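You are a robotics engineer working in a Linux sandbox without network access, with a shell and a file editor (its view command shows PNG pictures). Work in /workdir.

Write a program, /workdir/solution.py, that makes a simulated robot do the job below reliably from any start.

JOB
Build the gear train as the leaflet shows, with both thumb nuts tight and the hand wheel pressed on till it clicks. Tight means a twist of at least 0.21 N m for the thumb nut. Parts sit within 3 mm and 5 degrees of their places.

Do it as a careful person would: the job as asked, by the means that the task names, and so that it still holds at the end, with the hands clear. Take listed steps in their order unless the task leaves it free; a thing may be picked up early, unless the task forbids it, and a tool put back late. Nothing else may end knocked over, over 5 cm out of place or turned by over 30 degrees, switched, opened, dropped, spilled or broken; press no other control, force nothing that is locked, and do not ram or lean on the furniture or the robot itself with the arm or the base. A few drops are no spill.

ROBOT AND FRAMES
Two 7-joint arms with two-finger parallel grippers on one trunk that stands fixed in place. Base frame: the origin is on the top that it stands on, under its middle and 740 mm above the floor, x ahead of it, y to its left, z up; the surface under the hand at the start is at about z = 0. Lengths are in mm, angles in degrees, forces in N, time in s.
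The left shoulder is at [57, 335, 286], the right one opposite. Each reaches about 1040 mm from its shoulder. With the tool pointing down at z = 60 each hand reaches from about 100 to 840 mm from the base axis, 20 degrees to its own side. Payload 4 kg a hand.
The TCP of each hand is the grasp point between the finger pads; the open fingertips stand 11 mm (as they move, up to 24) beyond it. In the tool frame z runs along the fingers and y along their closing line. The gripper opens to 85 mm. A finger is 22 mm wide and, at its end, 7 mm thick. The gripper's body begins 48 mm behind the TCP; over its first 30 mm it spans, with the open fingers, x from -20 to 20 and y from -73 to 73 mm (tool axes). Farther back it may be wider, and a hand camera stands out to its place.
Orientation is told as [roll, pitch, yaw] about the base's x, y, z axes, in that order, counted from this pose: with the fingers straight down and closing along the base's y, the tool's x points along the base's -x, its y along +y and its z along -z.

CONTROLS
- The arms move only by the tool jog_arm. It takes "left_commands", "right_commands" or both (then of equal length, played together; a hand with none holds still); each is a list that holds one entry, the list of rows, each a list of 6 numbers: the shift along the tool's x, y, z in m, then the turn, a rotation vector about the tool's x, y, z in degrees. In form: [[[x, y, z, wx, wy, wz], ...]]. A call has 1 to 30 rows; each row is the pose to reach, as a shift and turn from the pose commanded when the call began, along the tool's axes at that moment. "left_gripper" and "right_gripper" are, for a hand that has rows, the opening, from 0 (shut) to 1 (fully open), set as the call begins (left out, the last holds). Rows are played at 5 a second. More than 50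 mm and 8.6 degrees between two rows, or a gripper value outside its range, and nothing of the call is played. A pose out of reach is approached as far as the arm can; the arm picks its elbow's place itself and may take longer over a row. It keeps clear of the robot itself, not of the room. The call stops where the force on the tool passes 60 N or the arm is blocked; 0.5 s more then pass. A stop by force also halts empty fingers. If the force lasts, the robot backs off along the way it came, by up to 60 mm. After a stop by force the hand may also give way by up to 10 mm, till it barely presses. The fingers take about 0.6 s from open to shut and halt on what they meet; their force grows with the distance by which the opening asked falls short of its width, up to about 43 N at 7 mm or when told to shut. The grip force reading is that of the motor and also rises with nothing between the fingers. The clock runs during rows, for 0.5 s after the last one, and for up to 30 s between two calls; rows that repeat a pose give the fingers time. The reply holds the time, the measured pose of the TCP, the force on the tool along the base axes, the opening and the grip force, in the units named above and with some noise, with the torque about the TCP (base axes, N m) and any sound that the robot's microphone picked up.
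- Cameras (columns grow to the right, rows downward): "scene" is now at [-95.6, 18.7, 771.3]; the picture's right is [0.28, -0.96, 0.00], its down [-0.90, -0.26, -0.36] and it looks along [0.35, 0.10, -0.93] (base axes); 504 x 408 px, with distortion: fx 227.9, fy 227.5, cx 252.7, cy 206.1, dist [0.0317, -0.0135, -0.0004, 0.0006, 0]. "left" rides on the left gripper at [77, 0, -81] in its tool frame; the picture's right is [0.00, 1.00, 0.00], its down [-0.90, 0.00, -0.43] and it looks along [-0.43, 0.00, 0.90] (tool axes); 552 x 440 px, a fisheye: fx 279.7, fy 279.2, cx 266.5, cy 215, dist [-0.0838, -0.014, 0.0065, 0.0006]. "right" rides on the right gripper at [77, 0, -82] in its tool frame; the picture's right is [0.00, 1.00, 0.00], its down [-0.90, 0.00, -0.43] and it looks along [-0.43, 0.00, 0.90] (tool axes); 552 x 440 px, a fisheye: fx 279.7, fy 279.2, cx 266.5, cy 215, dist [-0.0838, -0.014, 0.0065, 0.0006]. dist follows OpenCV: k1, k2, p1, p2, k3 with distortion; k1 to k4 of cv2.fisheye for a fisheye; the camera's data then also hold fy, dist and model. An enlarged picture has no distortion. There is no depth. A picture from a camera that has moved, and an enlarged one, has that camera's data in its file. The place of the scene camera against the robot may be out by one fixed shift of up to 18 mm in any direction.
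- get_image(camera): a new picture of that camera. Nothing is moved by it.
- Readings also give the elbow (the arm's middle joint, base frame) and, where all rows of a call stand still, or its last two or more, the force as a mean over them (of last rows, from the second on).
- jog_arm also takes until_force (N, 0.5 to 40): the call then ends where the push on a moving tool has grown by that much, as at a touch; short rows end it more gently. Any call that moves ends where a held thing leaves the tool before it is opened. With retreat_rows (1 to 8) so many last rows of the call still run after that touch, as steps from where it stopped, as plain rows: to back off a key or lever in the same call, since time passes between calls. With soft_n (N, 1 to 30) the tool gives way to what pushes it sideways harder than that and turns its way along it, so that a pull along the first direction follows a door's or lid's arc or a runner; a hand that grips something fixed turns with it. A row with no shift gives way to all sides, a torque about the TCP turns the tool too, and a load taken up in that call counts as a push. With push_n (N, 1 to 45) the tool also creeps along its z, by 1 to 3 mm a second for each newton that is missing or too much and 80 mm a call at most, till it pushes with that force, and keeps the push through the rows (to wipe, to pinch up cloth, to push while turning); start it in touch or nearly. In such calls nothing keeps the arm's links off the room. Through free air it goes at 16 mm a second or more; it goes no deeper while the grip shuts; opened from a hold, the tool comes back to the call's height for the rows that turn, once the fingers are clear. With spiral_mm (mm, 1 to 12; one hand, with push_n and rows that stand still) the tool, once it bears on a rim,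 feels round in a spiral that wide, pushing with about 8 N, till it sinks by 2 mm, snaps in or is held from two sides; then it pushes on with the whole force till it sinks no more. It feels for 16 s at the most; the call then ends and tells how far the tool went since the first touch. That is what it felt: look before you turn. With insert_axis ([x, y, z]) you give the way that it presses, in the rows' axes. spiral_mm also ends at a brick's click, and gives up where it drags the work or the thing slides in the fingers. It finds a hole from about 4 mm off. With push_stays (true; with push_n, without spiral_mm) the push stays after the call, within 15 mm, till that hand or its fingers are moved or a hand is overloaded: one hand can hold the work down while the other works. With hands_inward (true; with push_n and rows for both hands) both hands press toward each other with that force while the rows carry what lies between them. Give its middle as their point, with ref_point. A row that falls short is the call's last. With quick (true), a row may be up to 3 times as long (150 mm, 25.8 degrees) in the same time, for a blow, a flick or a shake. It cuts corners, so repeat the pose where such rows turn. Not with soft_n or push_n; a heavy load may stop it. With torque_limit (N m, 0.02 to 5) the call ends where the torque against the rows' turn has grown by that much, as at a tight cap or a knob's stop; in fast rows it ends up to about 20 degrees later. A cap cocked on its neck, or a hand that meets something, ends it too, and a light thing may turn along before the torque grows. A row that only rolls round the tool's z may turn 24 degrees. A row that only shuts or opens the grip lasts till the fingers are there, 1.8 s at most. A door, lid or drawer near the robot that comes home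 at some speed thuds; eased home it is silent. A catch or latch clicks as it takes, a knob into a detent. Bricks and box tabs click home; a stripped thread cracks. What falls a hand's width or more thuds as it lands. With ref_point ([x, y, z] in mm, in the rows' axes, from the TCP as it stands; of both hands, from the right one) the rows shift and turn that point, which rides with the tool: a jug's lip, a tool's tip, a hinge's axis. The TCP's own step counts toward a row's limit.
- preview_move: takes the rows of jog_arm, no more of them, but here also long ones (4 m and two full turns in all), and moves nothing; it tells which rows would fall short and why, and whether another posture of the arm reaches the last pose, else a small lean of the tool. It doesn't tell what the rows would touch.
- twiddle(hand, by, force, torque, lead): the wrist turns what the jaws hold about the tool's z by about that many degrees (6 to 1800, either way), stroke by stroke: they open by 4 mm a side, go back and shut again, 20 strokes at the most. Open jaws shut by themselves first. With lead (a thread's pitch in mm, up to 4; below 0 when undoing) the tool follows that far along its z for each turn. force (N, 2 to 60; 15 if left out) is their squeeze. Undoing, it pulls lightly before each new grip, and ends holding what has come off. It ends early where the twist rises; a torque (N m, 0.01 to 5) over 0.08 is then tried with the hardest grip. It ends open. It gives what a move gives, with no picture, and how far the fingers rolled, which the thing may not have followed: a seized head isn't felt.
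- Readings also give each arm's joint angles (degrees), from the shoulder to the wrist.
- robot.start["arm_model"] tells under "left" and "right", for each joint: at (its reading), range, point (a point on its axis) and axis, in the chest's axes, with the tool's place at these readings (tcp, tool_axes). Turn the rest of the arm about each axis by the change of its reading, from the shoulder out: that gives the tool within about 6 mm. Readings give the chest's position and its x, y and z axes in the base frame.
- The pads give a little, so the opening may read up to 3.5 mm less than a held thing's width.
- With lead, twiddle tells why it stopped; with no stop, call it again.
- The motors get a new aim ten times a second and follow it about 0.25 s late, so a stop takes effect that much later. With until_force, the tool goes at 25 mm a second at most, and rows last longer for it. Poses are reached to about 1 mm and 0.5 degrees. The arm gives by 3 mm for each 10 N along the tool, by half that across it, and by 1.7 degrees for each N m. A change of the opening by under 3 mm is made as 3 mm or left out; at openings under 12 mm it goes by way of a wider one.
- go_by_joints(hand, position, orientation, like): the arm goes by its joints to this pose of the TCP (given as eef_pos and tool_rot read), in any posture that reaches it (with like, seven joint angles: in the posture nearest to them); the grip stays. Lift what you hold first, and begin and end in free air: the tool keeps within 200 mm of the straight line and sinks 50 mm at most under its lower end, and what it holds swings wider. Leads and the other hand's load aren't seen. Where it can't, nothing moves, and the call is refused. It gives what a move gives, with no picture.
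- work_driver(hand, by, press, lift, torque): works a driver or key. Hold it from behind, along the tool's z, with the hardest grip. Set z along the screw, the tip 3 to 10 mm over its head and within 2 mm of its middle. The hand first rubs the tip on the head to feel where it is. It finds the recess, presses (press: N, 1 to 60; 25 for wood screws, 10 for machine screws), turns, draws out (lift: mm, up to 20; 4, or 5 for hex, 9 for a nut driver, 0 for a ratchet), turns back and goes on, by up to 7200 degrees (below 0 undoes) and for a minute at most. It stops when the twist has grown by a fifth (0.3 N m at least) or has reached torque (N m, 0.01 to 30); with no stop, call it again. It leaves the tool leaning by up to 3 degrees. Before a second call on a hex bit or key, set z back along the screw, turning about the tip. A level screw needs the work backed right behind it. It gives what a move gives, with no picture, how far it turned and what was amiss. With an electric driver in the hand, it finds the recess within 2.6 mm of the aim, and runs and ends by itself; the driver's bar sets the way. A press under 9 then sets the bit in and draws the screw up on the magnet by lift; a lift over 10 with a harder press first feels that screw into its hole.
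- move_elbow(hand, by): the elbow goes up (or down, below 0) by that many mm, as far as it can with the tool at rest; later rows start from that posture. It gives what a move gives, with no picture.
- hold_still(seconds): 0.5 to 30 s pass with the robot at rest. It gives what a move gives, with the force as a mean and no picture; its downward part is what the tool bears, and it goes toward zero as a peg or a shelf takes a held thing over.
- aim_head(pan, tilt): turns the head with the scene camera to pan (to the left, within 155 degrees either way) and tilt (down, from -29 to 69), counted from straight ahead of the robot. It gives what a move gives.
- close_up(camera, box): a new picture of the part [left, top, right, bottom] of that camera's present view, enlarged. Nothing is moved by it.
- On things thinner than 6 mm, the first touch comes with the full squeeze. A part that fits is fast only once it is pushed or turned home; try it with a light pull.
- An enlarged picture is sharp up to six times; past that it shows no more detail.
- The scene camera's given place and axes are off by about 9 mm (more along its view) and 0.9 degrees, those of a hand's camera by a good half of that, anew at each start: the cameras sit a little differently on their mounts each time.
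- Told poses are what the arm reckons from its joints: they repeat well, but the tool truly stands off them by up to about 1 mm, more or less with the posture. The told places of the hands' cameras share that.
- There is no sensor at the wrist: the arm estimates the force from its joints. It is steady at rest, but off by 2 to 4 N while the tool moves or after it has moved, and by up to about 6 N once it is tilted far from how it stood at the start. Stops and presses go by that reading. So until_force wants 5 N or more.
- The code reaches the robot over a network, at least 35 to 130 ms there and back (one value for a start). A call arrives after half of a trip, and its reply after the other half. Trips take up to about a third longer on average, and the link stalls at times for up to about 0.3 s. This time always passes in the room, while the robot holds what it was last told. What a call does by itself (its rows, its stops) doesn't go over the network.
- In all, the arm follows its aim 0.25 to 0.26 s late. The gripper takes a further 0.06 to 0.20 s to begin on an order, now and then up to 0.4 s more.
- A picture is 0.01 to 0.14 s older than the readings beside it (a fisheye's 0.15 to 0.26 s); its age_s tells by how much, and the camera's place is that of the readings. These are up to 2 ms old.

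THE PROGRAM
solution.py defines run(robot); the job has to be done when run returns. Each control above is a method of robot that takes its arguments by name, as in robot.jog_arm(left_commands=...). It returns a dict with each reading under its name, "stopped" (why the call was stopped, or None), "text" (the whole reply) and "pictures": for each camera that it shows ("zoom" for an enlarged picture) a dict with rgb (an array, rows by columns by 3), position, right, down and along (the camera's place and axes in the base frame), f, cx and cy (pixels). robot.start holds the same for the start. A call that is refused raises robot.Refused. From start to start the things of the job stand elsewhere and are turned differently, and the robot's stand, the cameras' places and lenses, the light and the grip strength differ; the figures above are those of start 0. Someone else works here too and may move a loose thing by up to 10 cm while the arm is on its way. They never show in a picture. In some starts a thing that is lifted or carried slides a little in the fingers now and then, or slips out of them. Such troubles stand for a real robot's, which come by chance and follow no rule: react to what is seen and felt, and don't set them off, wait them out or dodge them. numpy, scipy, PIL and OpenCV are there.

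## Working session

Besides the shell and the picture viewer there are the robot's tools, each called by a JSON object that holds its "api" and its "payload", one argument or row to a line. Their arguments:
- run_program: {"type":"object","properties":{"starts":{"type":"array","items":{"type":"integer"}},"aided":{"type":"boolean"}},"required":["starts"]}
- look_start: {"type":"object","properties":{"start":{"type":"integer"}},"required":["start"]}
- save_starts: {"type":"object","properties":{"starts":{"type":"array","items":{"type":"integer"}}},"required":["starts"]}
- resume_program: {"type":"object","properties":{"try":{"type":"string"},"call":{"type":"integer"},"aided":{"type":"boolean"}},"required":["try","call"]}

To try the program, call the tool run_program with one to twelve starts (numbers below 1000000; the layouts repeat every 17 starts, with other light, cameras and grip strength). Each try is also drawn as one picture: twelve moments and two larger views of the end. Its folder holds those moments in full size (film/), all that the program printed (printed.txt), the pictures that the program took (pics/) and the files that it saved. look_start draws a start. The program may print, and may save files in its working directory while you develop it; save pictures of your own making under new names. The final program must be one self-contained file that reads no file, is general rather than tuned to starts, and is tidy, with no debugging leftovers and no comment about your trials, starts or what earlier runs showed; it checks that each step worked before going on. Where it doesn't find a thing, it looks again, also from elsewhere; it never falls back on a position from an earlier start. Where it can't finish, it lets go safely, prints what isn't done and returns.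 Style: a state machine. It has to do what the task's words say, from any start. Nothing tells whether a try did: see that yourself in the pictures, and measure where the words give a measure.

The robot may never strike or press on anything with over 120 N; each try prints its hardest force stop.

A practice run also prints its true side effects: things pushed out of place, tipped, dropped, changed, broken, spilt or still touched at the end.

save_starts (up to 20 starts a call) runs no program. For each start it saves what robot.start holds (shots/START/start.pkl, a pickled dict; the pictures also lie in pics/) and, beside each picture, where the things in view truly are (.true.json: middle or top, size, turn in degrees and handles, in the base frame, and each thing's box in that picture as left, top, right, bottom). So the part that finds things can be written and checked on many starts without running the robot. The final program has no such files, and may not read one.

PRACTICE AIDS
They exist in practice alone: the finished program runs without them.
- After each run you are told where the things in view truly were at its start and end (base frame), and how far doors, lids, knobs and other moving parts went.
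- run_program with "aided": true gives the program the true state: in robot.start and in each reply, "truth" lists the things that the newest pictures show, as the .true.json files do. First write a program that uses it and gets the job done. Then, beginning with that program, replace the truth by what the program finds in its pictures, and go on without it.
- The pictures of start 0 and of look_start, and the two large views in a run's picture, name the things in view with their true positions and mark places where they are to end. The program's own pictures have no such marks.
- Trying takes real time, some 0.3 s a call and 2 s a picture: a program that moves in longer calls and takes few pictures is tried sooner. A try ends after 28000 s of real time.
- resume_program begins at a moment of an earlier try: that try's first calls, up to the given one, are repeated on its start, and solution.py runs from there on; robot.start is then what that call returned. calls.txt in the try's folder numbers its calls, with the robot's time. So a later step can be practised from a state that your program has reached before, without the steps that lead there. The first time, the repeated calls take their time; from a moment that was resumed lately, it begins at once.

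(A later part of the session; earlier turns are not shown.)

```bash
cd /workdir; cat src/30_arm.py src/40_room.py
```

```text
# ---------------------------------------------------------------------------- the arms

FULL_OPENING = 85.0
PAD_HALF_WIDTH = 11.0
TRAVEL_HEIGHT = 128.0       # of the TCP, with the empty fingers over everything but the leaflet
PARK_HEIGHT = 320.0
WRIST_TURN_LIMIT = 150.0
WRIST_RANGE = (258.0, 720.0)  # from the shoulder to the wrist's centre
EASY_REACH = 470.0
TOUCH_FORCE = 9.0
STILL = [0.0] * 6


def finger_reach(opening):
    """How far the fingertips stand beyond the TCP."""
    return math.sqrt(57.15 ** 2 - (opening / 2 - 6) ** 2) - 33.15


def hand_spheres(opening):
    """Spheres (x, y, z, radius) in the tool frame that cover the hand and the wrist."""
    tip, pad = finger_reach(opening), opening / 2
    finger = [(x, pad + 3.5, tip - 4, 4) for x in (-8, -3, 3, 8)]
    finger += [(x, pad + 7, tip - rise, 7.5) for x in (-5, 5) for rise in (13, 22, 31)]
    finger += [(x, pad + 12 + (42 - pad) * k, tip - 42 - 24 * k, 11 + 6 * k)
               for x in (-6, 6) for k in (0, 0.33, 0.67, 1)]
    finger += [(0, 54, -72, 23), (0, 22, -72, 27), (60, 22, -152, 31)]
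    middle = [(0, 0, -112, 42), (-42, 0, -100, 26), (50, 0, -105, 25), (84, 0, -99, 27)]
    middle += [(0, 0, -rise, 50) for rise in range(150, 311, 40)]
    return np.array(finger + [(x, -y, z, r) for x, y, z, r in finger] + middle, float)


class Link:
    """Calls the robot and keeps its newest readings."""

    def __init__(self, robot):
        self.robot = robot
        self.readings = robot.start
        self.sounds = []

    def __call__(self, control, **arguments):
        try:
            reply = getattr(self.robot, control)(**arguments)
        except self.robot.Refused as refusal:
            raise Setback(f"{control} was refused: {refusal}") from refusal
        if "left_eef_pos" in reply:
            self.readings = reply
        self.sounds += re.findall(r"heard: (.*)", reply["text"])
        return reply


class Arm:
    def __init__(self, link, side):
        self.link, self.side = link, side
        self.sign = 1.0 if side == "left" else -1.0
        start = link.robot.start
        model = start["arm_model"][side]
        joints = np.array(model["point"])
        self.shoulder = np.array([*joints[0, :2], joints[1, 2]]) + start["chest position"]
        self.hand_length = np.linalg.norm(model["tcp"] - joints[5])
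        self.mount = np.zeros(6)    # the camera's shift and turn from where it is told to be
        self.plate = None           # the plate's placement as this arm sees it
        self.rest = np.array([*(self.shoulder + 370 * direction(80 * self.sign))[:2],
                              PARK_HEIGHT, 80 * self.sign, 0.0])
        self.parked = False
        self.camera = start["pictures"][side]
        self.camera_pose = self.axes.T @ np.array(
            [self.camera["position"] - self.position]
            + [self.camera[axis] for axis in ("right", "down", "along")]).T

    def reading(self, name):
        return self.link.readings[f"{self.side}_{name}"]

    @property
    def position(self):
        return np.array(self.reading("eef_pos"), float)

    @property
    def axes(self):
        turn = Rotation.from_euler("xyz", self.reading("tool_rot"), degrees=True)
        return turn.as_matrix() @ TOOL_DOWN

    @property
    def opening(self):
        return self.reading("gripper_width")

    @property
    def pose(self):
        """The present pose, with its heading wound as the wrist's last joint is."""
        position, axes = self.position, self.axes
        heading = bearing(axes[:, 1]) + 90.0
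        lean = math.degrees(math.asin(axes[:, 2] @ direction(heading)))
        wound = self.azimuth(position) - self.sign * self.reading("joint angles")[6]
        return np.array([*position, wound + wrap(heading - wound), lean])

    def azimuth(self, points):
        return bearing(np.asarray(points)[..., :2] - self.shoulder[:2])

    def wound(self, point, heading, lean=0.0):
        """A pose whose heading is wound so that the wrist's last joint allows it."""
        azimuth = self.azimuth(point)
        return np.array([*point[:3], azimuth + wrap(heading - azimuth), lean])

    def wrist_turn(self, poses):
        return np.abs(np.asarray(poses)[..., 3] - self.azimuth(poses))

    def in_range(self, poses, spare=0.0):
        """A quick test of reach; the robot's own preview has the last word."""
        poses = np.atleast_2d(poses)
        wrists = poses[:, :3] - self.hand_length * attitude(poses)[:, :, 2] - self.shoulder
        spans = np.linalg.norm(wrists, axis=1)
        return bool(spans.min() > WRIST_RANGE[0] + spare and spans.max() < WRIST_RANGE[1] - spare
                    and np.linalg.norm(wrists[:, :2], axis=1).min() > 150)

    def rows(self, poses):
        axes = self.axes
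        shifts = (poses[:, :3] - self.position) @ axes / 1000.0
        turns = Rotation.from_matrix(axes.T @ attitude(poses)).as_rotvec(degrees=True)
        for before, turn in zip(turns, turns[1:]):      # keep on turning past half a turn
            whole = 360.0 * turn / (np.linalg.norm(turn) + 1e-9)
            turn += whole * round((before - turn) @ whole / 360.0 ** 2)
        return np.hstack([shifts, turns]).tolist()

    def reaches(self, waypoints):
        poses = subdivide([self.pose, *waypoints], 1000.0, 40.0)
        reply = self.link("preview_move", **{f"{self.side}_commands": [self.rows(poses)]})
        return "fall short" not in reply["text"]

    def jog(self, rows, opening=None, **options):
        options[f"{self.side}_commands"] = [rows]
        if opening is not None:
            options[f"{self.side}_gripper"] = min(1.0, opening / FULL_OPENING)
        self.parked = False
        return self.link("jog_arm", **options)

    def follow(self, waypoints, step=36.0, opening=None):
        """Moves through free air, and makes sure of having arrived."""
        poses = subdivide([self.pose, *waypoints], step, 7.5)
        for batch in np.array_split(poses, math.ceil(len(poses) / 20)):
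            rows = self.rows(batch)
            reply = self.jog(rows + rows[-1:], opening)
            if reply["stopped"]:
                raise Setback(f"the {self.side} arm was {reply['stopped'].split(';')[0]}")
            if np.linalg.norm(self.position - batch[-1, :3]) > 6:
                raise Setback(f"the {self.side} arm fell short")

    def settle(self, pose):
        """Moves to a pose nearby and trims what the arm misses it by."""
        self.follow([pose])
        for _ in range(2):
            error = pose - self.pose
            if math.hypot(*error[:2]) > 0.6 or abs(error[3]) > 0.3:
                self.follow([self.pose + 0.6 * error])

    def rise(self, z):
        if self.position[2] < z - 1:
            self.follow([at_height(self.pose, z)])

    def lower(self, z, force=TOUCH_FORCE):
        """Goes straight down to a height; tells whether a touch ended that."""
        down = self.axes.T @ UP * (z - self.position[2])
        count = min(29, max(1, math.ceil(np.linalg.norm(down) / 4)))
        rows = [[*(down * (i + 1) / count / 1000.0), 0.0, 0.0, 0.0] for i in range(count)]
        return bool(self.jog(rows + rows[-1:], until_force=force)["stopped"])

    def raise_elbow(self):
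        """Undoes the sideways drift of the elbow that long moves bring."""
        _, lift, twist = self.reading("joint angles")[:3]
        if abs(twist) > 35 and lift > 5:
            self.link("move_elbow", hand=self.side, by=300)

    def set_opening(self, opening):
        self.jog([STILL] * 4, opening)

    def picture(self, points):
        """An enlarged picture of the points from the hand's camera."""
        self.link("hold_still", seconds=0.5)
        offset, right, down, along = (self.axes @ self.camera_pose).T
        whole = dict(self.camera, position=self.position + offset, right=right, down=down,
                     along=along)
        return enlarge(self.link, self.side, View(whole, self.mount), points, 0.8)


# ---------------------------------------------------------------------------- the bench

TRUNK_RADIUS = 52.0
ARM_BASE_RADIUS = 52.0
FLATS = (((0, 0, 0), PLATE_HALF, PLATE_TOP), ((0, STAND_OFFSET, 0), STAND_HALF, RACK_TOP),
         (RACK_OFFSET, RACK_HALF, RACK_TOP))


def block(centre, top, radius=0.0, half=(0.0, 0.0), yaw=0.0):
    """An upright prism over a rectangle that is grown by a radius."""
    return [centre[0], centre[1], yaw, half[0], half[1], radius, top]


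def part_blocks(part, margin=3.0):
    if part.kind is not BRIDGE and not part.fallen:
        return [block(part.foot, part.foot[2] + top + margin, radius * TEETH_OUT + margin)
                for radius, _, top in part.kind.profile]
    blocks = []
    for solid in part.solids:
        centre = solid.mean(0)
        half = np.abs(to_local(np.array([*centre, part.yaw]), solid)).max(0)
        blocks.append(block(centre, centre[2] + half[2] + margin, margin, half, part.yaw))
    return blocks


def clearances(blocks, spheres):
    """How far each sphere (x, y, z, radius) is from the nearest block."""
    x, y, yaw, half_x, half_y, radius, top = np.asarray(blocks, float).T
    cos, sin = np.cos(np.radians(yaw)), np.sin(np.radians(yaw))
    dx, dy = spheres[..., 0, None] - x, spheres[..., 1, None] - y
    beside = np.hypot(np.maximum(np.abs(dx * cos + dy * sin) - half_x, 0),
                      np.maximum(np.abs(dy * cos - dx * sin) - half_y, 0)) - radius
    above = spheres[..., 2, None] - top
    gaps = np.hypot(np.maximum(beside, 0), np.maximum(above, 0))
    return (gaps + np.minimum(np.maximum(beside, above), 0)).min(-1) - spheres[..., 3]


def clearance(blocks, body, poses):
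    """How near a body of spheres in the tool frame comes to the blocks at these poses."""
    poses = np.atleast_2d(poses)
    centres = np.einsum("pij,sj->psi", attitude(poses), body[:, :3]) + poses[:, None, :3]
    radii = np.broadcast_to(body[:, 3:], (*centres.shape[:2], 1))
    return clearances(blocks, np.concatenate([centres, radii], -1)).min()


@dataclass
class Bench:
    """Where things stand, as last seen."""

    arms: list
    plate: np.ndarray = None
    leaflet: np.ndarray = None      # the middle of its front edge; its own y runs backward
    parts: list = field(default_factory=list)   # the loose ones
    mounted: list = field(default_factory=list)
    tiles: list = field(default_factory=list)   # the head's last sights of the table
    measured: bool = False      # whether the hands' cameras have made these places exact

    def wanted(self):
        """The kinds of the parts that are still to be mounted, the widest first."""
        kinds = dict.fromkeys(step.kind for step in STEPS[len(self.mounted):])
        return sorted(kinds, key=lambda kind: -kind.radius)

    def holds(self, point):
        """Whether a point lies in the work area, which ends at the leaflet."""
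        return distance(point, self.plate) < 600 and to_local(self.leaflet, point)[1] < 110

    def floor(self, point):
        """The height of the flat thing under a point."""
        local = to_local(self.plate, point)
        for middle, half, top in FLATS:
            if np.all(np.abs(local - middle)[:2] < half):
                return top
        return 0.0

    def rests_plainly(self, part):
        """Whether a part is where one picture is enough to tell how it lies."""
        if part.kind is BRIDGE:
            return distance(part.foot, to_base(self.plate, (0, STAND_OFFSET, 0))) < 15
        return not part.fallen and part.foot[2] < RACK_TOP + 1

    def is_table(self, point):
        """Whether the head has seen bare table all round a point."""
        points = np.concatenate([disc(point, radius) for radius in (8, 18, 28)])
        return any(tile.sample(tile.likeness(("wood",)), tile.project(points)).min() > 0
                   for tile in self.tiles)

    def fixtures(self):
        """The plate, the stand and the rack with their pins, as convex solids."""
        solids = [slab(half, 0, top) + middle for middle, half, top in FLATS]
        solids += [cylinder((step.station, 0), 5, 0, PIN_TOP) for step in STEPS[:7]]
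        solids += [slab((6, STAND_HALF[1]), 0, STAND_TOP + 6) + (s, STAND_OFFSET, 0)
                   for s in (-STAND_POST, STAND_POST)]
        solids += [cylinder((s, 0), 4, 0, 20) + RACK_OFFSET for s in RACK_PEGS]
        return [to_base(self.plate, solid) for solid in solids]

    def scenery(self):
        """The leaflet and the robot's feet, as convex solids."""
        tent = np.concatenate([LEAFLET_FACE, LEAFLET_FACE * (1, 0, 0) + (0, LEAFLET_DEPTH, 0)])
        return [to_base(self.leaflet, tent), cylinder((0, 0), TRUNK_RADIUS - 5, 0, 60),
                *(cylinder(arm.shoulder, ARM_BASE_RADIUS - 5, 0, 150) for arm in self.arms)]

    def fixture_blocks(self):
        plate, yaw = self.plate, self.plate[3]
        rack, stand = to_base(plate, [RACK_OFFSET, (0, STAND_OFFSET, 0)])
        posts = to_base(plate, [(s, STAND_OFFSET, 0) for s in (-STAND_POST, STAND_POST)])
        return [block(plate, PLATE_TOP, 1, PLATE_HALF, yaw),
                block(plate, PIN_TOP + 3, 7, (PIN_ROW_HALF, 0), yaw),
                block(stand, RACK_TOP, 1, STAND_HALF, yaw),
                *(block(post, STAND_TOP + 6, 2, (6, STAND_HALF[1]), yaw) for post in posts),
                block(rack, RACK_TOP, 1, RACK_HALF, yaw),
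                *(block(to_base(plate, np.add(RACK_OFFSET, (s, 0, 0))), 22, 5)
                  for s in RACK_PEGS)]

    def standing_blocks(self):
        """The robot's own feet, the leaflet as a stair, and whatever lies behind the leaflet."""
        blocks = [block((0, 0), 1000, TRUNK_RADIUS)]
        blocks += [block(arm.shoulder, arm.shoulder[2], ARM_BASE_RADIUS) for arm in self.arms]
        if self.leaflet is not None:
            back, top = LEAFLET_RIDGE
            margin = 10 if self.measured else 30
            for share in np.linspace(0, 1, 14, endpoint=False):
                half = (LEAFLET_HALF_WIDTH, (LEAFLET_DEPTH - share * back) / 2)
                centre = to_base(self.leaflet, (0, LEAFLET_DEPTH - half[1], 0))
                blocks.append(block(centre, top * (share + 1 / 14) + 12, margin, half,
                                    self.leaflet[3]))
            behind = to_base(self.leaflet, (0, LEAFLET_DEPTH + 500, 0))
            blocks.append(block(behind, top, 0, (1000, 500), self.leaflet[3]))
        return blocks

    def blocks(self, without=None):
        others = [part for part in self.parts + self.mounted if part is not without]
        return (self.standing_blocks() + self.fixture_blocks()
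                + [piece for part in others for piece in part_blocks(part)])

    def give_way_to(self, arm):
        for other in self.arms:
            if other is not arm and not other.parked:
                other.rise(TRAVEL_HEIGHT)
                self.travel(other, other.rest)
                other.parked = True

    def routes(self, arm, start, end, body, without=None):
        """Ways between two poses that keep the body clear, straight or by one corner."""
        blocks = self.blocks(without)
        least = min(4.0, clearance(blocks, body, [start, end]) - 0.5)
        spots = [start[:2], end[:2]]
        spots += [(arm.shoulder + reach * direction(arm.sign * angle))[:2]
                  for reach in range(270, 661, 65) for angle in range(-90, 91, 12)]
        corners = [arm.wound((*spot, high[2]), like[3], like[4])
                   for spot in spots for like in (end, start)
                   for high in sorted((start, end), key=lambda pose: -pose[2])]
        corners.sort(key=lambda c: round(distance(start, c) + distance(c, end) - c[2] / 4))
        ways = [[corner, end] for corner in corners if arm.wrist_turn(corner) < WRIST_TURN_LIMIT]
        for way in ([[end]] if abs(start[2] - end[2]) < 80 else []) + ways:
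            poses = subdivide([start, *way], 15.0, 8.0)
            if arm.in_range(poses) and clearance(blocks, body, poses) >= least:
                yield way

    def way_to(self, arm, end, body=None, opening=None):
        arm.raise_elbow()
        if body is None:
            body = np.vstack([hand_spheres(width) for width in (arm.opening, opening or 0)])
        ways = itertools.islice(self.routes(arm, arm.pose, end, body), 12)
        return next(filter(arm.reaches, ways), None)

    def travel(self, arm, end, body=None, step=36.0, opening=None):
        way = self.way_to(arm, end, body, opening)
        if not way:
            raise Setback(f"no clear way for the {arm.side} arm")
        arm.follow(way, step, opening)

    def handiest(self, point):
        return min(self.arms, key=lambda arm: abs(distance(arm.shoulder, point) - EASY_REACH))

    def visit(self, arm, point, turns, heights=(TRAVEL_HEIGHT, 180.0)):
        """Takes the open hand to places from which its camera sees a point; yields at each."""
        for turn, z in zip(turns, itertools.cycle(heights)):
            heading = arm.azimuth(point) + turn
            offset = (point - 35 * direction(heading) - arm.shoulder) * (1, 1, 0)
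            reach = np.clip(np.linalg.norm(offset), 275, 680)
            place = arm.shoulder + reach * direction(bearing(offset))
            pose = arm.wound((*place[:2], z), heading)
            if (distance(pose, point) > 260 or arm.wrist_turn(pose) > WRIST_TURN_LIMIT
                    or clearance(self.blocks(), hand_spheres(FULL_OPENING), pose) < 15):
                continue
            self.give_way_to(arm)
            way = self.way_to(arm, pose, opening=FULL_OPENING)
            if way:
                arm.follow(way, opening=FULL_OPENING)
                yield pose
```

```bash
cd /workdir; cat src/50_plan.py src/60_eyes.py
```

```text
# ---------------------------------------------------------------------------- planning

FINGER_ROOM = 16.0          # how much wider than a part the fingers open
FINGER_GAP = 1.8            # between the fingertips and what a part stands on
CARRY_HEIGHT = 98.0         # of a carried part's lowest point
UPRIGHT_LEANS = (0, 10, -10, 20, -20, 30, -30, 38, -38)
LEAN_RANGE = (-40.0, 56.0)  # beyond it the camera or the wrist comes too near the table


def held_width(part):
    """An upright part is held by its hub, a fallen one where it is widest."""
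    return 2 * TEETH_OUT * part.kind.radius - 1 if part.fallen else part.kind.width


def hand_at(arm, part, heading, lean=0.0):
    """The hand's pose for taking a part."""
    axes = attitude((0, 0, 0, heading, lean))
    dip = PAD_HALF_WIDTH * axes[2, 0]   # of the pads' low corner under their middle
    if part.fallen and part.kind is not BRIDGE:
        _, bottom, top = max(part.kind.profile)
        tips = part.place((0, 0, (bottom + top) / 2)) + 7.0 * axes[:, 2]
    else:
        tips = part.place((0, 0, part.kind.grip)) + abs(dip) * UP + 0.9 * dip * direction(heading)
    floor = 0.0 if part.kind is BRIDGE else part.bottom
    tips[2] = max(tips[2], floor + FINGER_GAP + abs(dip))
    return arm.wound(tips - finger_reach(held_width(part)) * axes[:, 2], heading, lean)


@dataclass
class Grip:
    """How a part sits in a hand."""

    arm: Arm
    kind: Kind
    width: float
    foot: np.ndarray    # in the tool frame
    lean: float         # the hand's lean at which the part is upright
    sense: float        # 1 where the part's yaw is the hand's heading, -1 where it is opposite

    @classmethod
    def taking(cls, arm, part, pose):
        sense = 1.0 if abs(wrap(part.yaw - pose[3])) < 90 else -1.0
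        foot = (part.foot - pose[:3]) @ attitude(pose) * (1, 0, 1)
        return cls(arm, part.kind, held_width(part), foot, pose[4] + sense * part.tilt, sense)

    def part_at(self, pose):
        return Part(self.kind, pose[:3] + attitude(pose) @ self.foot,
                    pose[3] + 90 * (1 - self.sense), self.sense * (self.lean - pose[4]))

    def pose_for(self, foot, heading):
        """The pose that has the part at this point, as nearly upright as the hand can."""
        lean = float(np.clip(self.lean, *LEAN_RANGE))
        return self.arm.wound(foot - attitude((0, 0, 0, heading, lean)) @ self.foot, heading, lean)

    def lifted(self, pose, bottom=CARRY_HEIGHT):
        return at_height(pose, pose[2] + bottom - self.part_at(pose).bottom)

    def standing(self, spot, heading):
        """The lowest pose over a spot of the table that the part and the fingers allow."""
        pose = self.lifted(self.pose_for(spot, heading), spot[2])
        axes = attitude(pose)
        corner = finger_reach(self.width) * axes[2, 2] - PAD_HALF_WIDTH * abs(axes[2, 0])
        return at_height(pose, max(pose[2], spot[2] + FINGER_GAP - corner))

    @property
    def body(self):
        held = self.part_at(np.zeros(5)).points[::2] @ attitude(np.zeros(5))
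        return np.vstack([hand_spheres(self.width), np.c_[held, np.full(len(held), 2.0)]])


@dataclass
class Plan:
    arm: Arm
    heading: float          # at the grasp
    lean: float
    goal_heading: float
    spot: np.ndarray = None     # where the part is set down on its way; None: on its pin


class Planner:
    """Chooses the arm and the grasp, and a free spot where no grasp leads straight to the pin."""

    def __init__(self, bench):
        self.bench = bench

    def room_at(self, arm, pose, width, blocks):
        """The room that the open hand has on its way down to a pose; below 0 if it has none."""
        way = subdivide([at_height(pose, TRAVEL_HEIGHT + 20), pose], 20.0, 8.0)
        if arm.wrist_turn(pose) > WRIST_TURN_LIMIT or not arm.in_range(way):
            return -math.inf
        body = hand_spheres(width + FINGER_ROOM)
        if clearance([block((0, 0), 0, 1e4)], body[body[:, 3] > 12], pose) < 2:
            return -math.inf
        return clearance(blocks, body, way)

    def clear_ones(self, arm, poses, width, blocks, awkwardness=lambda pose: 0.0):
        """Those of the poses that the hand has room for, the most relaxed first."""
        rooms = [self.room_at(arm, pose, width, blocks) for pose in poses]
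        options = [(arm.wrist_turn(pose) / 15 + awkwardness(pose) - min(room, 14.0), pose)
                   for pose, room in zip(poses, rooms) if room > 0]
        return [pose for _, pose in sorted(options, key=lambda option: option[0])]

    def grasps(self, arm, part, leans):
        def awkwardness(pose):
            righting = Grip.taking(arm, part, pose).lean
            tilt_left = abs(righting - np.clip(righting, *LEAN_RANGE))
            return 10 * tilt_left + max(abs(pose[4] - 8), abs(righting - 8))

        every = 180 if part.kind is BRIDGE or part.fallen else 15
        poses = [hand_at(arm, part, part.yaw + turn, lean)
                 for lean in leans for turn in range(0, 360, every)]
        blocks = self.bench.blocks(without=part)
        return self.clear_ones(arm, poses, held_width(part), blocks,
                               awkwardness if part.fallen else lambda pose: abs(pose[4]))

    def seat_holds(self, arm, step):
        """The clear poses for holding a part on its pin, with the fingers across the row."""
        seated = Part(step.kind, to_base(arm.plate, (step.station, 0, step.let_go)))
        poses = [hand_at(arm, seated, arm.plate[3] + turn) for turn in (0, 180)]
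        return self.clear_ones(arm, poses, step.kind.width, self.bench.standing_blocks())

    def free_spots(self, part, step):
        """Upright places for a part from which some arm can take it straight to its pin."""
        bench = self.bench
        blocks = bench.blocks(without=part)
        placers = [arm for arm in bench.arms if self.seat_holds(arm, step)]
        posts = [(0, 0)] + [arm.shoulder for arm in bench.arms]
        options = []
        for along, across in itertools.product(range(-330, 331, 30), range(-240, 121, 30)):
            spot = Part(part.kind, to_base(bench.plate, (along, across, 0)), bench.plate[3])
            room = clearances(blocks, np.c_[spot.points, 0 * spot.points[:, 0]]).min()
            handy = any(arm.in_range(hand_at(arm, spot, 0), spare=35) for arm in placers)
            aside = min(distance(spot.foot, post) for post in posts)
            if room > 22 and handy and aside > 165 and bench.is_table(spot.foot):
                cost = distance(spot.foot, part.foot) / 10 + math.hypot(along, across) / 20
                options.append((cost - min(room, 50), spot.foot))
        return [spot for _, spot in sorted(options, key=lambda option: option[0])]

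    def releases(self, grip, part, spots):
        """The spots where the hand can set the part down, each with its pose there."""
        blocks = self.bench.blocks(without=part)
        turns = [90 * (1 - grip.sense)] if part.kind is BRIDGE else range(0, 360, 20)
        for spot in spots:
            poses = [grip.standing(spot, self.bench.plate[3] + turn) for turn in turns]
            for pose in self.clear_ones(grip.arm, poses, grip.width, blocks)[:1]:
                yield spot, pose

    def way_to_grasp(self, grip, grasp):
        arm = grip.arm
        self.bench.give_way_to(arm)
        arm.raise_elbow()
        hover = at_height(grasp, max(TRAVEL_HEIGHT, grip.lifted(grasp)[2]))
        ways = self.bench.routes(arm, arm.pose, hover, hand_spheres(grip.width + FINGER_ROOM))
        return next((way for way in itertools.islice(ways, 2) if arm.reaches([*way, grasp])), None)

    def leads_on(self, grip, part, there, grasp, goal):
        """Whether the arm, having gone that way to the grasp, can carry the part to the goal."""
        lifted = grip.lifted(grasp)
        carries = self.bench.routes(grip.arm, lifted, grip.lifted(goal), grip.body, without=part)
        return any(grip.arm.reaches([*there, lifted, *carry, goal])
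                   for carry in itertools.islice(carries, 2))

    def straight_to_pin(self, arm, part, step):
        goals = [] if part.fallen else self.seat_holds(arm, step)
        for grasp in self.grasps(arm, part, (0,))[:6] if goals else []:
            grip = Grip.taking(arm, part, grasp)
            there = self.way_to_grasp(grip, grasp)
            for goal in goals if there else []:
                reversed_bridge = abs(wrap(grip.part_at(goal).yaw - arm.plate[3])) > 90
                if part.kind is BRIDGE and reversed_bridge:
                    continue
                if self.leads_on(grip, part, there, grasp, goal):
                    return Plan(arm, grasp[3], 0.0, goal[3])
        return None

    def by_way_of_spot(self, arm, part, step):
        leans = np.linspace(*LEAN_RANGE, 25) if part.fallen else UPRIGHT_LEANS
        grasps = self.grasps(arm, part, leans)[:30]
        spots = self.free_spots(part, step) if grasps else []
        for grasp in grasps:
            grip = Grip.taking(arm, part, grasp)
            there = self.way_to_grasp(grip, grasp)
            releases = self.releases(grip, part, spots if there else [])
            for spot, goal in itertools.islice(releases, 0, 9, 3):
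                if self.leads_on(grip, part, there, grasp, goal):
                    return Plan(arm, grasp[3], grasp[4], goal[3], spot)
        return None

    def plan(self, part, step):
        pin = to_base(self.bench.plate, (step.station, 0, 0))

        def strain(arm):
            reaches = [distance(point, arm.shoulder) for point in (part.foot, pin)]
            return max(abs(reach - EASY_REACH) for reach in reaches) + 40 * arm.parked

        for way in (self.straight_to_pin, self.by_way_of_spot):
            for arm in sorted(self.bench.arms, key=strain):
                plan = way(arm, part, step)
                if plan:
                    return plan
        raise Setback(f"no arm can take the {part.kind.name}")


# ---------------------------------------------------------------------------- finding things

GOOD_MATCH = 0.9            # of an outline with a patch, from which a part is plainly seen
FAIR_MATCH = 0.68
MOSTLY = 0.6                # of a part has to be in sight for it to be judged
SHADES = {SPACER: (1.0, math.inf), PILLAR: (0.0, 0.62)}     # of colourless parts on the grey plate
HEAD_TILT = 66.0
TILES = grid((90, 440), (-390, 0, 390))     # the middles of the head camera's enlarged pictures
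TILE_HALF = (210.0, 230.0)
DARK = ("grey", "black")
NOT_WHITE = ("wood", *DARK)
PLATE_PATTERN = (
    (DARK, grid(range(-115, 116, 23), (-35, 0, 35), PLATE_TOP)),
    (("wood",), rectangle(np.add(PLATE_HALF, 12), 0, 8)),
    (("white", "blue"), grid(range(-100, 101, 20), [STAND_OFFSET], STAND_TOP + 6)))
BRIDGE_PATTERN = (      # about the middle of its ring
    (("blue",), disc((0, 0, 0), 8.5, 12)),
    (("white",), grid(range(-160, 55, 12), (-8, 8))),
    (NOT_WHITE, grid(range(-160, 55, 12), (-19, 19))))
ROUND_PLATE = rectangle((165, 100), PLATE_TOP, 5) + (0, 28, 0)
LEAFLET_SLOPE = np.array([(1, 0, 0), (0, *LEAFLET_RIDGE), (0, 0, 0)])
LEAFLET_FACE = grid((-LEAFLET_HALF_WIDTH, LEAFLET_HALF_WIDTH), (0, 1)) @ LEAFLET_SLOPE
LEAFLET_PATTERN = (
    (("white",), (rectangle((200, 0.47), 0, 15) + (0, 0.5, 0)) @ LEAFLET_SLOPE),
    (("white", "grey"), grid(range(-180, 181, 30), (0.1, 0.2, 0.5, 0.8)) @ LEAFLET_SLOPE),
    (("wood",), (rectangle((224, 0.54), 0, 15) + (0, 0.5, 0)) @ LEAFLET_SLOPE))
BALL = np.array([way / np.linalg.norm(way) for way in itertools.product((-1, 0, 1), repeat=3)
                 if any(way)])


def rated(sights, part):
    quality = np.mean([sight.agreement(part.kind.colours, part.solids) for sight in sights])
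    return replace(part, quality=quality)


def refined(sights, part, freely=False):
    """The part laid onto its outline; freely, also in its height and its tilt."""
    def changed(changes):
        return part.moved(changes[:3], *changes[3:])

    turns = part.fallen or part.kind is BRIDGE
    spreads = np.array([10, 10, 8 * freely, 15 * turns, 8 * turns * freely]) + 0.01
    changes = fit(sights, part.kind.colours, lambda changes: changed(changes).solids, spreads,
                  (10, 6, 6, 6))
    return rated(sights, changed(changes))


def lies(kind):
    """The ways in which a round part may lie on a level of height 0, upright first."""
    for tilt, yaw in [(0, 0), *itertools.product(falls(kind), range(0, 360, 20))]:
        part = Part(kind, np.zeros(3), yaw, tilt)
        yield part.moved(-part.middle * (1, 1, 0) - part.bottom * UP)


def likeliest(sights, parts, freely=False):
    """Of the ways that a part may lie, the one that best explains the sights."""
    upright = refined(sights, parts[0], freely)
    if upright.quality > GOOD_MATCH and not freely:
        return upright
    fallen = sorted((rated(sights, part) for part in parts[1:]), key=lambda part: -part.quality)
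    best = max((refined(sights, part, freely) for part in fallen[:3]), key=lambda part: part.quality)
    return best if best.quality > upright.quality + 0.06 else upright


def sighted(sights, part):
    """Where the lines of sight through the patches nearest to a part meet."""
    weights, sums = 0.001 * np.eye(3), 0.001 * part.middle
    for sight in sights:
        seen = [sight.on_level(pixel, part.middle[2])
                for pixel, area in sight.patches(part.kind.colours, part.middle[2])
                if area > part.kind.radius ** 2]
        for point in sorted(seen, key=lambda point: distance(point, part.middle))[:1]:
            ray = (point - sight.position) / np.linalg.norm(point - sight.position)
            across = np.eye(3) - np.outer(ray, ray)
            weights, sums = weights + across, sums + across @ point
    return np.linalg.solve(weights, sums)


def shade(sight, part):
    """How bright the top of a part is against what shows beside it."""
    grey, top = cv2.blur(sight.rgb.mean(2), (3, 3)) + 5, part.kind.height
    rim, beside = (np.median(sight.sample(grey, sight.project(part.place(points))))
                   for points in (disc((0, 0, top), part.kind.radius - 1.5, 48),
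                                  grid((-6, 0, 6), (-16, 16), top)))
    return rim / beside


def register(sights, plate, mount, spreads):
    """The camera's mount and the plate's placement that best explain sights of the plate.

    The spreads are those of the camera's place, of its axes and of the plate's place.
    """
    def placement(changes):
        return plate + np.insert(changes[6:], 2, 0)

    def outline(changes):
        for sight in sights:
            sight.remount(mount + changes[:6])
        return [to_base(placement(changes), slab(PLATE_HALF, 4, PLATE_TOP, 9))]

    spreads = np.repeat(spreads, 3) * np.r_[np.ones(8), 0.2] + 0.001
    changes = fit(sights, DARK, outline, spreads, (18, 12, 8, 4, 2, 1.5, 1))
    return mount + changes[:6], placement(changes)


def near(sight, pattern, rough, name):
    """A thing's placement, in a closer sight than the one that gave its rough placement."""
    places = rough[:3] + grid(range(-36, 37, 3), range(-36, 37, 3))
    placement, score = sight.match(pattern, places, rough[3] + np.arange(-9, 10, 1.5))
    if score < 0.3:
        raise Setback(f"the {name} is not to be seen")
    return placement


class Eyes:
    """Finds things in the cameras' pictures, and keeps the bench up to date."""

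    def __init__(self, link, bench):
        self.link, self.bench = link, bench
        self.mount = np.zeros(6)    # of the head's camera
        self.whole = None           # its whole view
        self.woods = {name: wood_colour(picture["rgb"])
                      for name, picture in link.robot.start["pictures"].items()}

    def sight(self, camera, picture, mount):
        """A picture sorted by colour, against the table's colour in it or in the one before."""
        woods = (wood_colour(picture["rgb"]), self.woods[camera], 400 * np.array(WOOD_SHARES))
        self.woods[camera] = next(wood for wood in woods if wood is not None)
        return Sight(picture, mount, self.woods[camera])

    def head_sight(self, points):
        return self.sight("scene", enlarge(self.link, "scene", self.whole, points), self.mount)

    def hand_sight(self, arm, points):
        fingers = [(radius * BALL + centre) @ arm.axes.T + arm.position
                   for *centre, radius in hand_spheres(arm.opening) if centre[2] > -80]
        return self.sight(arm.side, arm.picture(points), arm.mount).without(fingers, 1.5)

    # ------------------------------------------------------------------ the fixed things

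    def survey(self, pan):
        self.link("aim_head", pan=pan, tilt=HEAD_TILT)
        self.link("hold_still", seconds=0.5)
        self.mount = np.zeros(6)
        self.whole = self.sight("scene", self.link("get_image", camera="scene")["pictures"]["scene"],
                                self.mount)
        rough, _ = self.whole.match(PLATE_PATTERN, grid(range(60, 650, 12), range(-500, 501, 12)),
                                    range(0, 360, 9))
        sight = self.head_sight(to_base(rough, ROUND_PLATE))
        _, plate = register([sight], near(sight, PLATE_PATTERN, rough, "plate"), self.mount, (0, 0, 10))
        self.bench.plate, self.bench.leaflet = plate, self.find_leaflet(plate)

    def find_leaflet(self, plate):
        """It stands behind the plate and faces the same way."""
        places = to_base(plate, grid(range(-252, 253, 6), range(110, 400, 6)))
        rough, _ = self.whole.match(LEAFLET_PATTERN, places, plate[3] + np.arange(-12, 13, 2))
        sight = self.head_sight(to_base(rough, LEAFLET_FACE * 1.2 - (0, 40, 0)))
        rough = near(sight, LEAFLET_PATTERN, rough, "leaflet")

        def placement(changes):
            return rough + np.insert(changes, 2, 0)

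        return placement(fit([sight], ("white",),
                             lambda changes: [to_base(placement(changes), LEAFLET_FACE)],
                             (10, 10, 2), (10, 5, 3)))

    def calibrate(self, arm, sights):
        """Finds both the plate and how the camera sits on the hand, from sights all round it."""
        if len(sights) < 3:
            raise Setback(f"the {arm.side} hand cannot look round the base plate")
        rough = np.mean([near(sight, PLATE_PATTERN, self.bench.plate, "plate") for sight in sights], 0)
        arm.mount, arm.plate = register(sights, rough, arm.mount, (4, 0.7, 10))

    def anchor(self, plate):
        """Corrects the head's camera by the plate as the hands have found it."""
        sight = self.head_sight(to_base(self.bench.plate, ROUND_PLATE))
        shift = sight.told_axes @ (plate - self.bench.plate)[:3]
        self.mount, _ = register([sight], plate, self.mount + np.r_[shift, 0, 0, 0], (10, 0.9, 0))
        self.whole.remount(self.mount)
        self.bench.plate, self.bench.leaflet = plate, self.find_leaflet(plate)

    # ------------------------------------------------------------------ the loose parts

    def look_round(self):
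        self.bench.tiles = [self.head_sight(middle + rectangle(TILE_HALF, 0)) for middle in TILES]
        self.update(self.bench.tiles)

    def focus(self, sight, kind, but=None):
        """The sight without the known things that could hide a part or be taken for one."""
        bench = self.bench
        others = [solid for part in bench.parts + bench.mounted if part is not but
                  for solid in part.solids]
        sight = sight.without(others, 2.0).without(bench.scenery(), 5.0)
        return sight.without(bench.fixtures(), 2.0) if kind is SPACER else sight

    def update(self, sights):
        for kind in self.bench.wanted():
            for sight in sights:
                self.follow(sight, kind)
                self.discover(self.focus(sight, kind), kind)

    def follow(self, sight, kind):
        """Finds the known parts again, or forgets them where their places are seen empty."""
        for part in [part for part in self.bench.parts if part.kind is kind]:
            own = self.focus(sight, kind, but=part)
            if own.share_seen(part.solids) > MOSTLY:
                self.bench.parts.remove(part)
                if part.checked or kind is BRIDGE:
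                    self.take_in(own, refined([own], part))
                else:
                    self.take_in(own, self.round_part(own, kind, own.project(part.middle)))

    def discover(self, sight, kind):
        if kind is BRIDGE:
            for pixel, area in sight.patches(("blue",), STAND_TOP):
                if 120 < area < 700:
                    self.take_in(sight, self.bridge(sight, pixel))
            return
        for pixel, area in sight.patches(kind.colours, kind.centre):
            if kind.radius ** 2 < area < 4 * kind.radius * (kind.height + kind.radius):
                self.take_in(sight, self.round_part(sight, kind, pixel))

    def take_in(self, sight, part):
        known = any(other.kind is part.kind and distance(other.middle, part.middle) < 12
                    for other in self.bench.parts)
        if (not known and part.quality > FAIR_MATCH and self.bench.holds(part.foot)
                and sight.share_seen(part.solids) > MOSTLY):
            self.bench.parts.append(part)

    def round_part(self, sight, kind, pixel):
        floor = self.bench.floor(sight.on_level(pixel, kind.centre))
        return likeliest([sight], [
            lie.moved(sight.on_level(pixel, floor + lie.middle[2]) - lie.middle)
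            for lie in lies(kind)])

    @staticmethod
    def bridge(sight, pixel):
        """The bridge whose blue ring would be at a pixel."""
        place = sight.on_level([pixel], STAND_TOP + BRIDGE.height)
        ring, _ = sight.match(BRIDGE_PATTERN, place, range(0, 360, 2))
        foot = to_base(ring, (-BRIDGE_RING, 0, -BRIDGE.height))
        return refined([sight], Part(BRIDGE, foot, ring[3]))

    def examine(self, part, sights):
        """Finds from sights on several sides how a part lies, and how high."""
        bench, kind = self.bench, part.kind
        sights = [self.focus(sight, kind, but=part) for sight in sights]
        sights = [sight for sight in sights if sight.share_seen(part.solids) > MOSTLY]
        bench.parts.remove(part)
        if len(sights) > 1 and kind is BRIDGE:
            part = refined(sights, refined(sights, part, True), True)
        elif len(sights) > 1:
            middle = sighted(sights, part)
            part = likeliest(sights, [lie.moved(middle - lie.middle) for lie in lies(kind)], True)
        gap = part.bottom - bench.floor(part.middle)
        if part.quality > FAIR_MATCH:
            bench.parts.append(replace(part.moved(-gap * UP * (gap < 4)), checked=True))

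    def part_on_pin(self, arm, step):
        """The step's part at whatever height it sits on its pin; None if it is not there."""
        kind = step.kind
        part = Part(kind, to_base(arm.plate, (step.station, 0, step.seat)), arm.plate[3])
        sight = self.hand_sight(arm, np.concatenate([part.points, disc(part.middle, 55)]))
        if kind in SHADES:
            return part if SHADES[kind][0] < shade(sight, part) < SHADES[kind][1] else None
        part = max((rated([sight], part.moved(rise * UP)) for rise in range(-3, 60, 3)),
                   key=lambda part: part.quality)
        shift = fit([sight], kind.colours, lambda shift: part.moved(shift).solids,
                    (0.05, 0.05, 5), (6, 6, 6))
        part = rated([sight], part.moved(shift))
        return replace(part, checked=True) if part.quality > 0.5 else None
```

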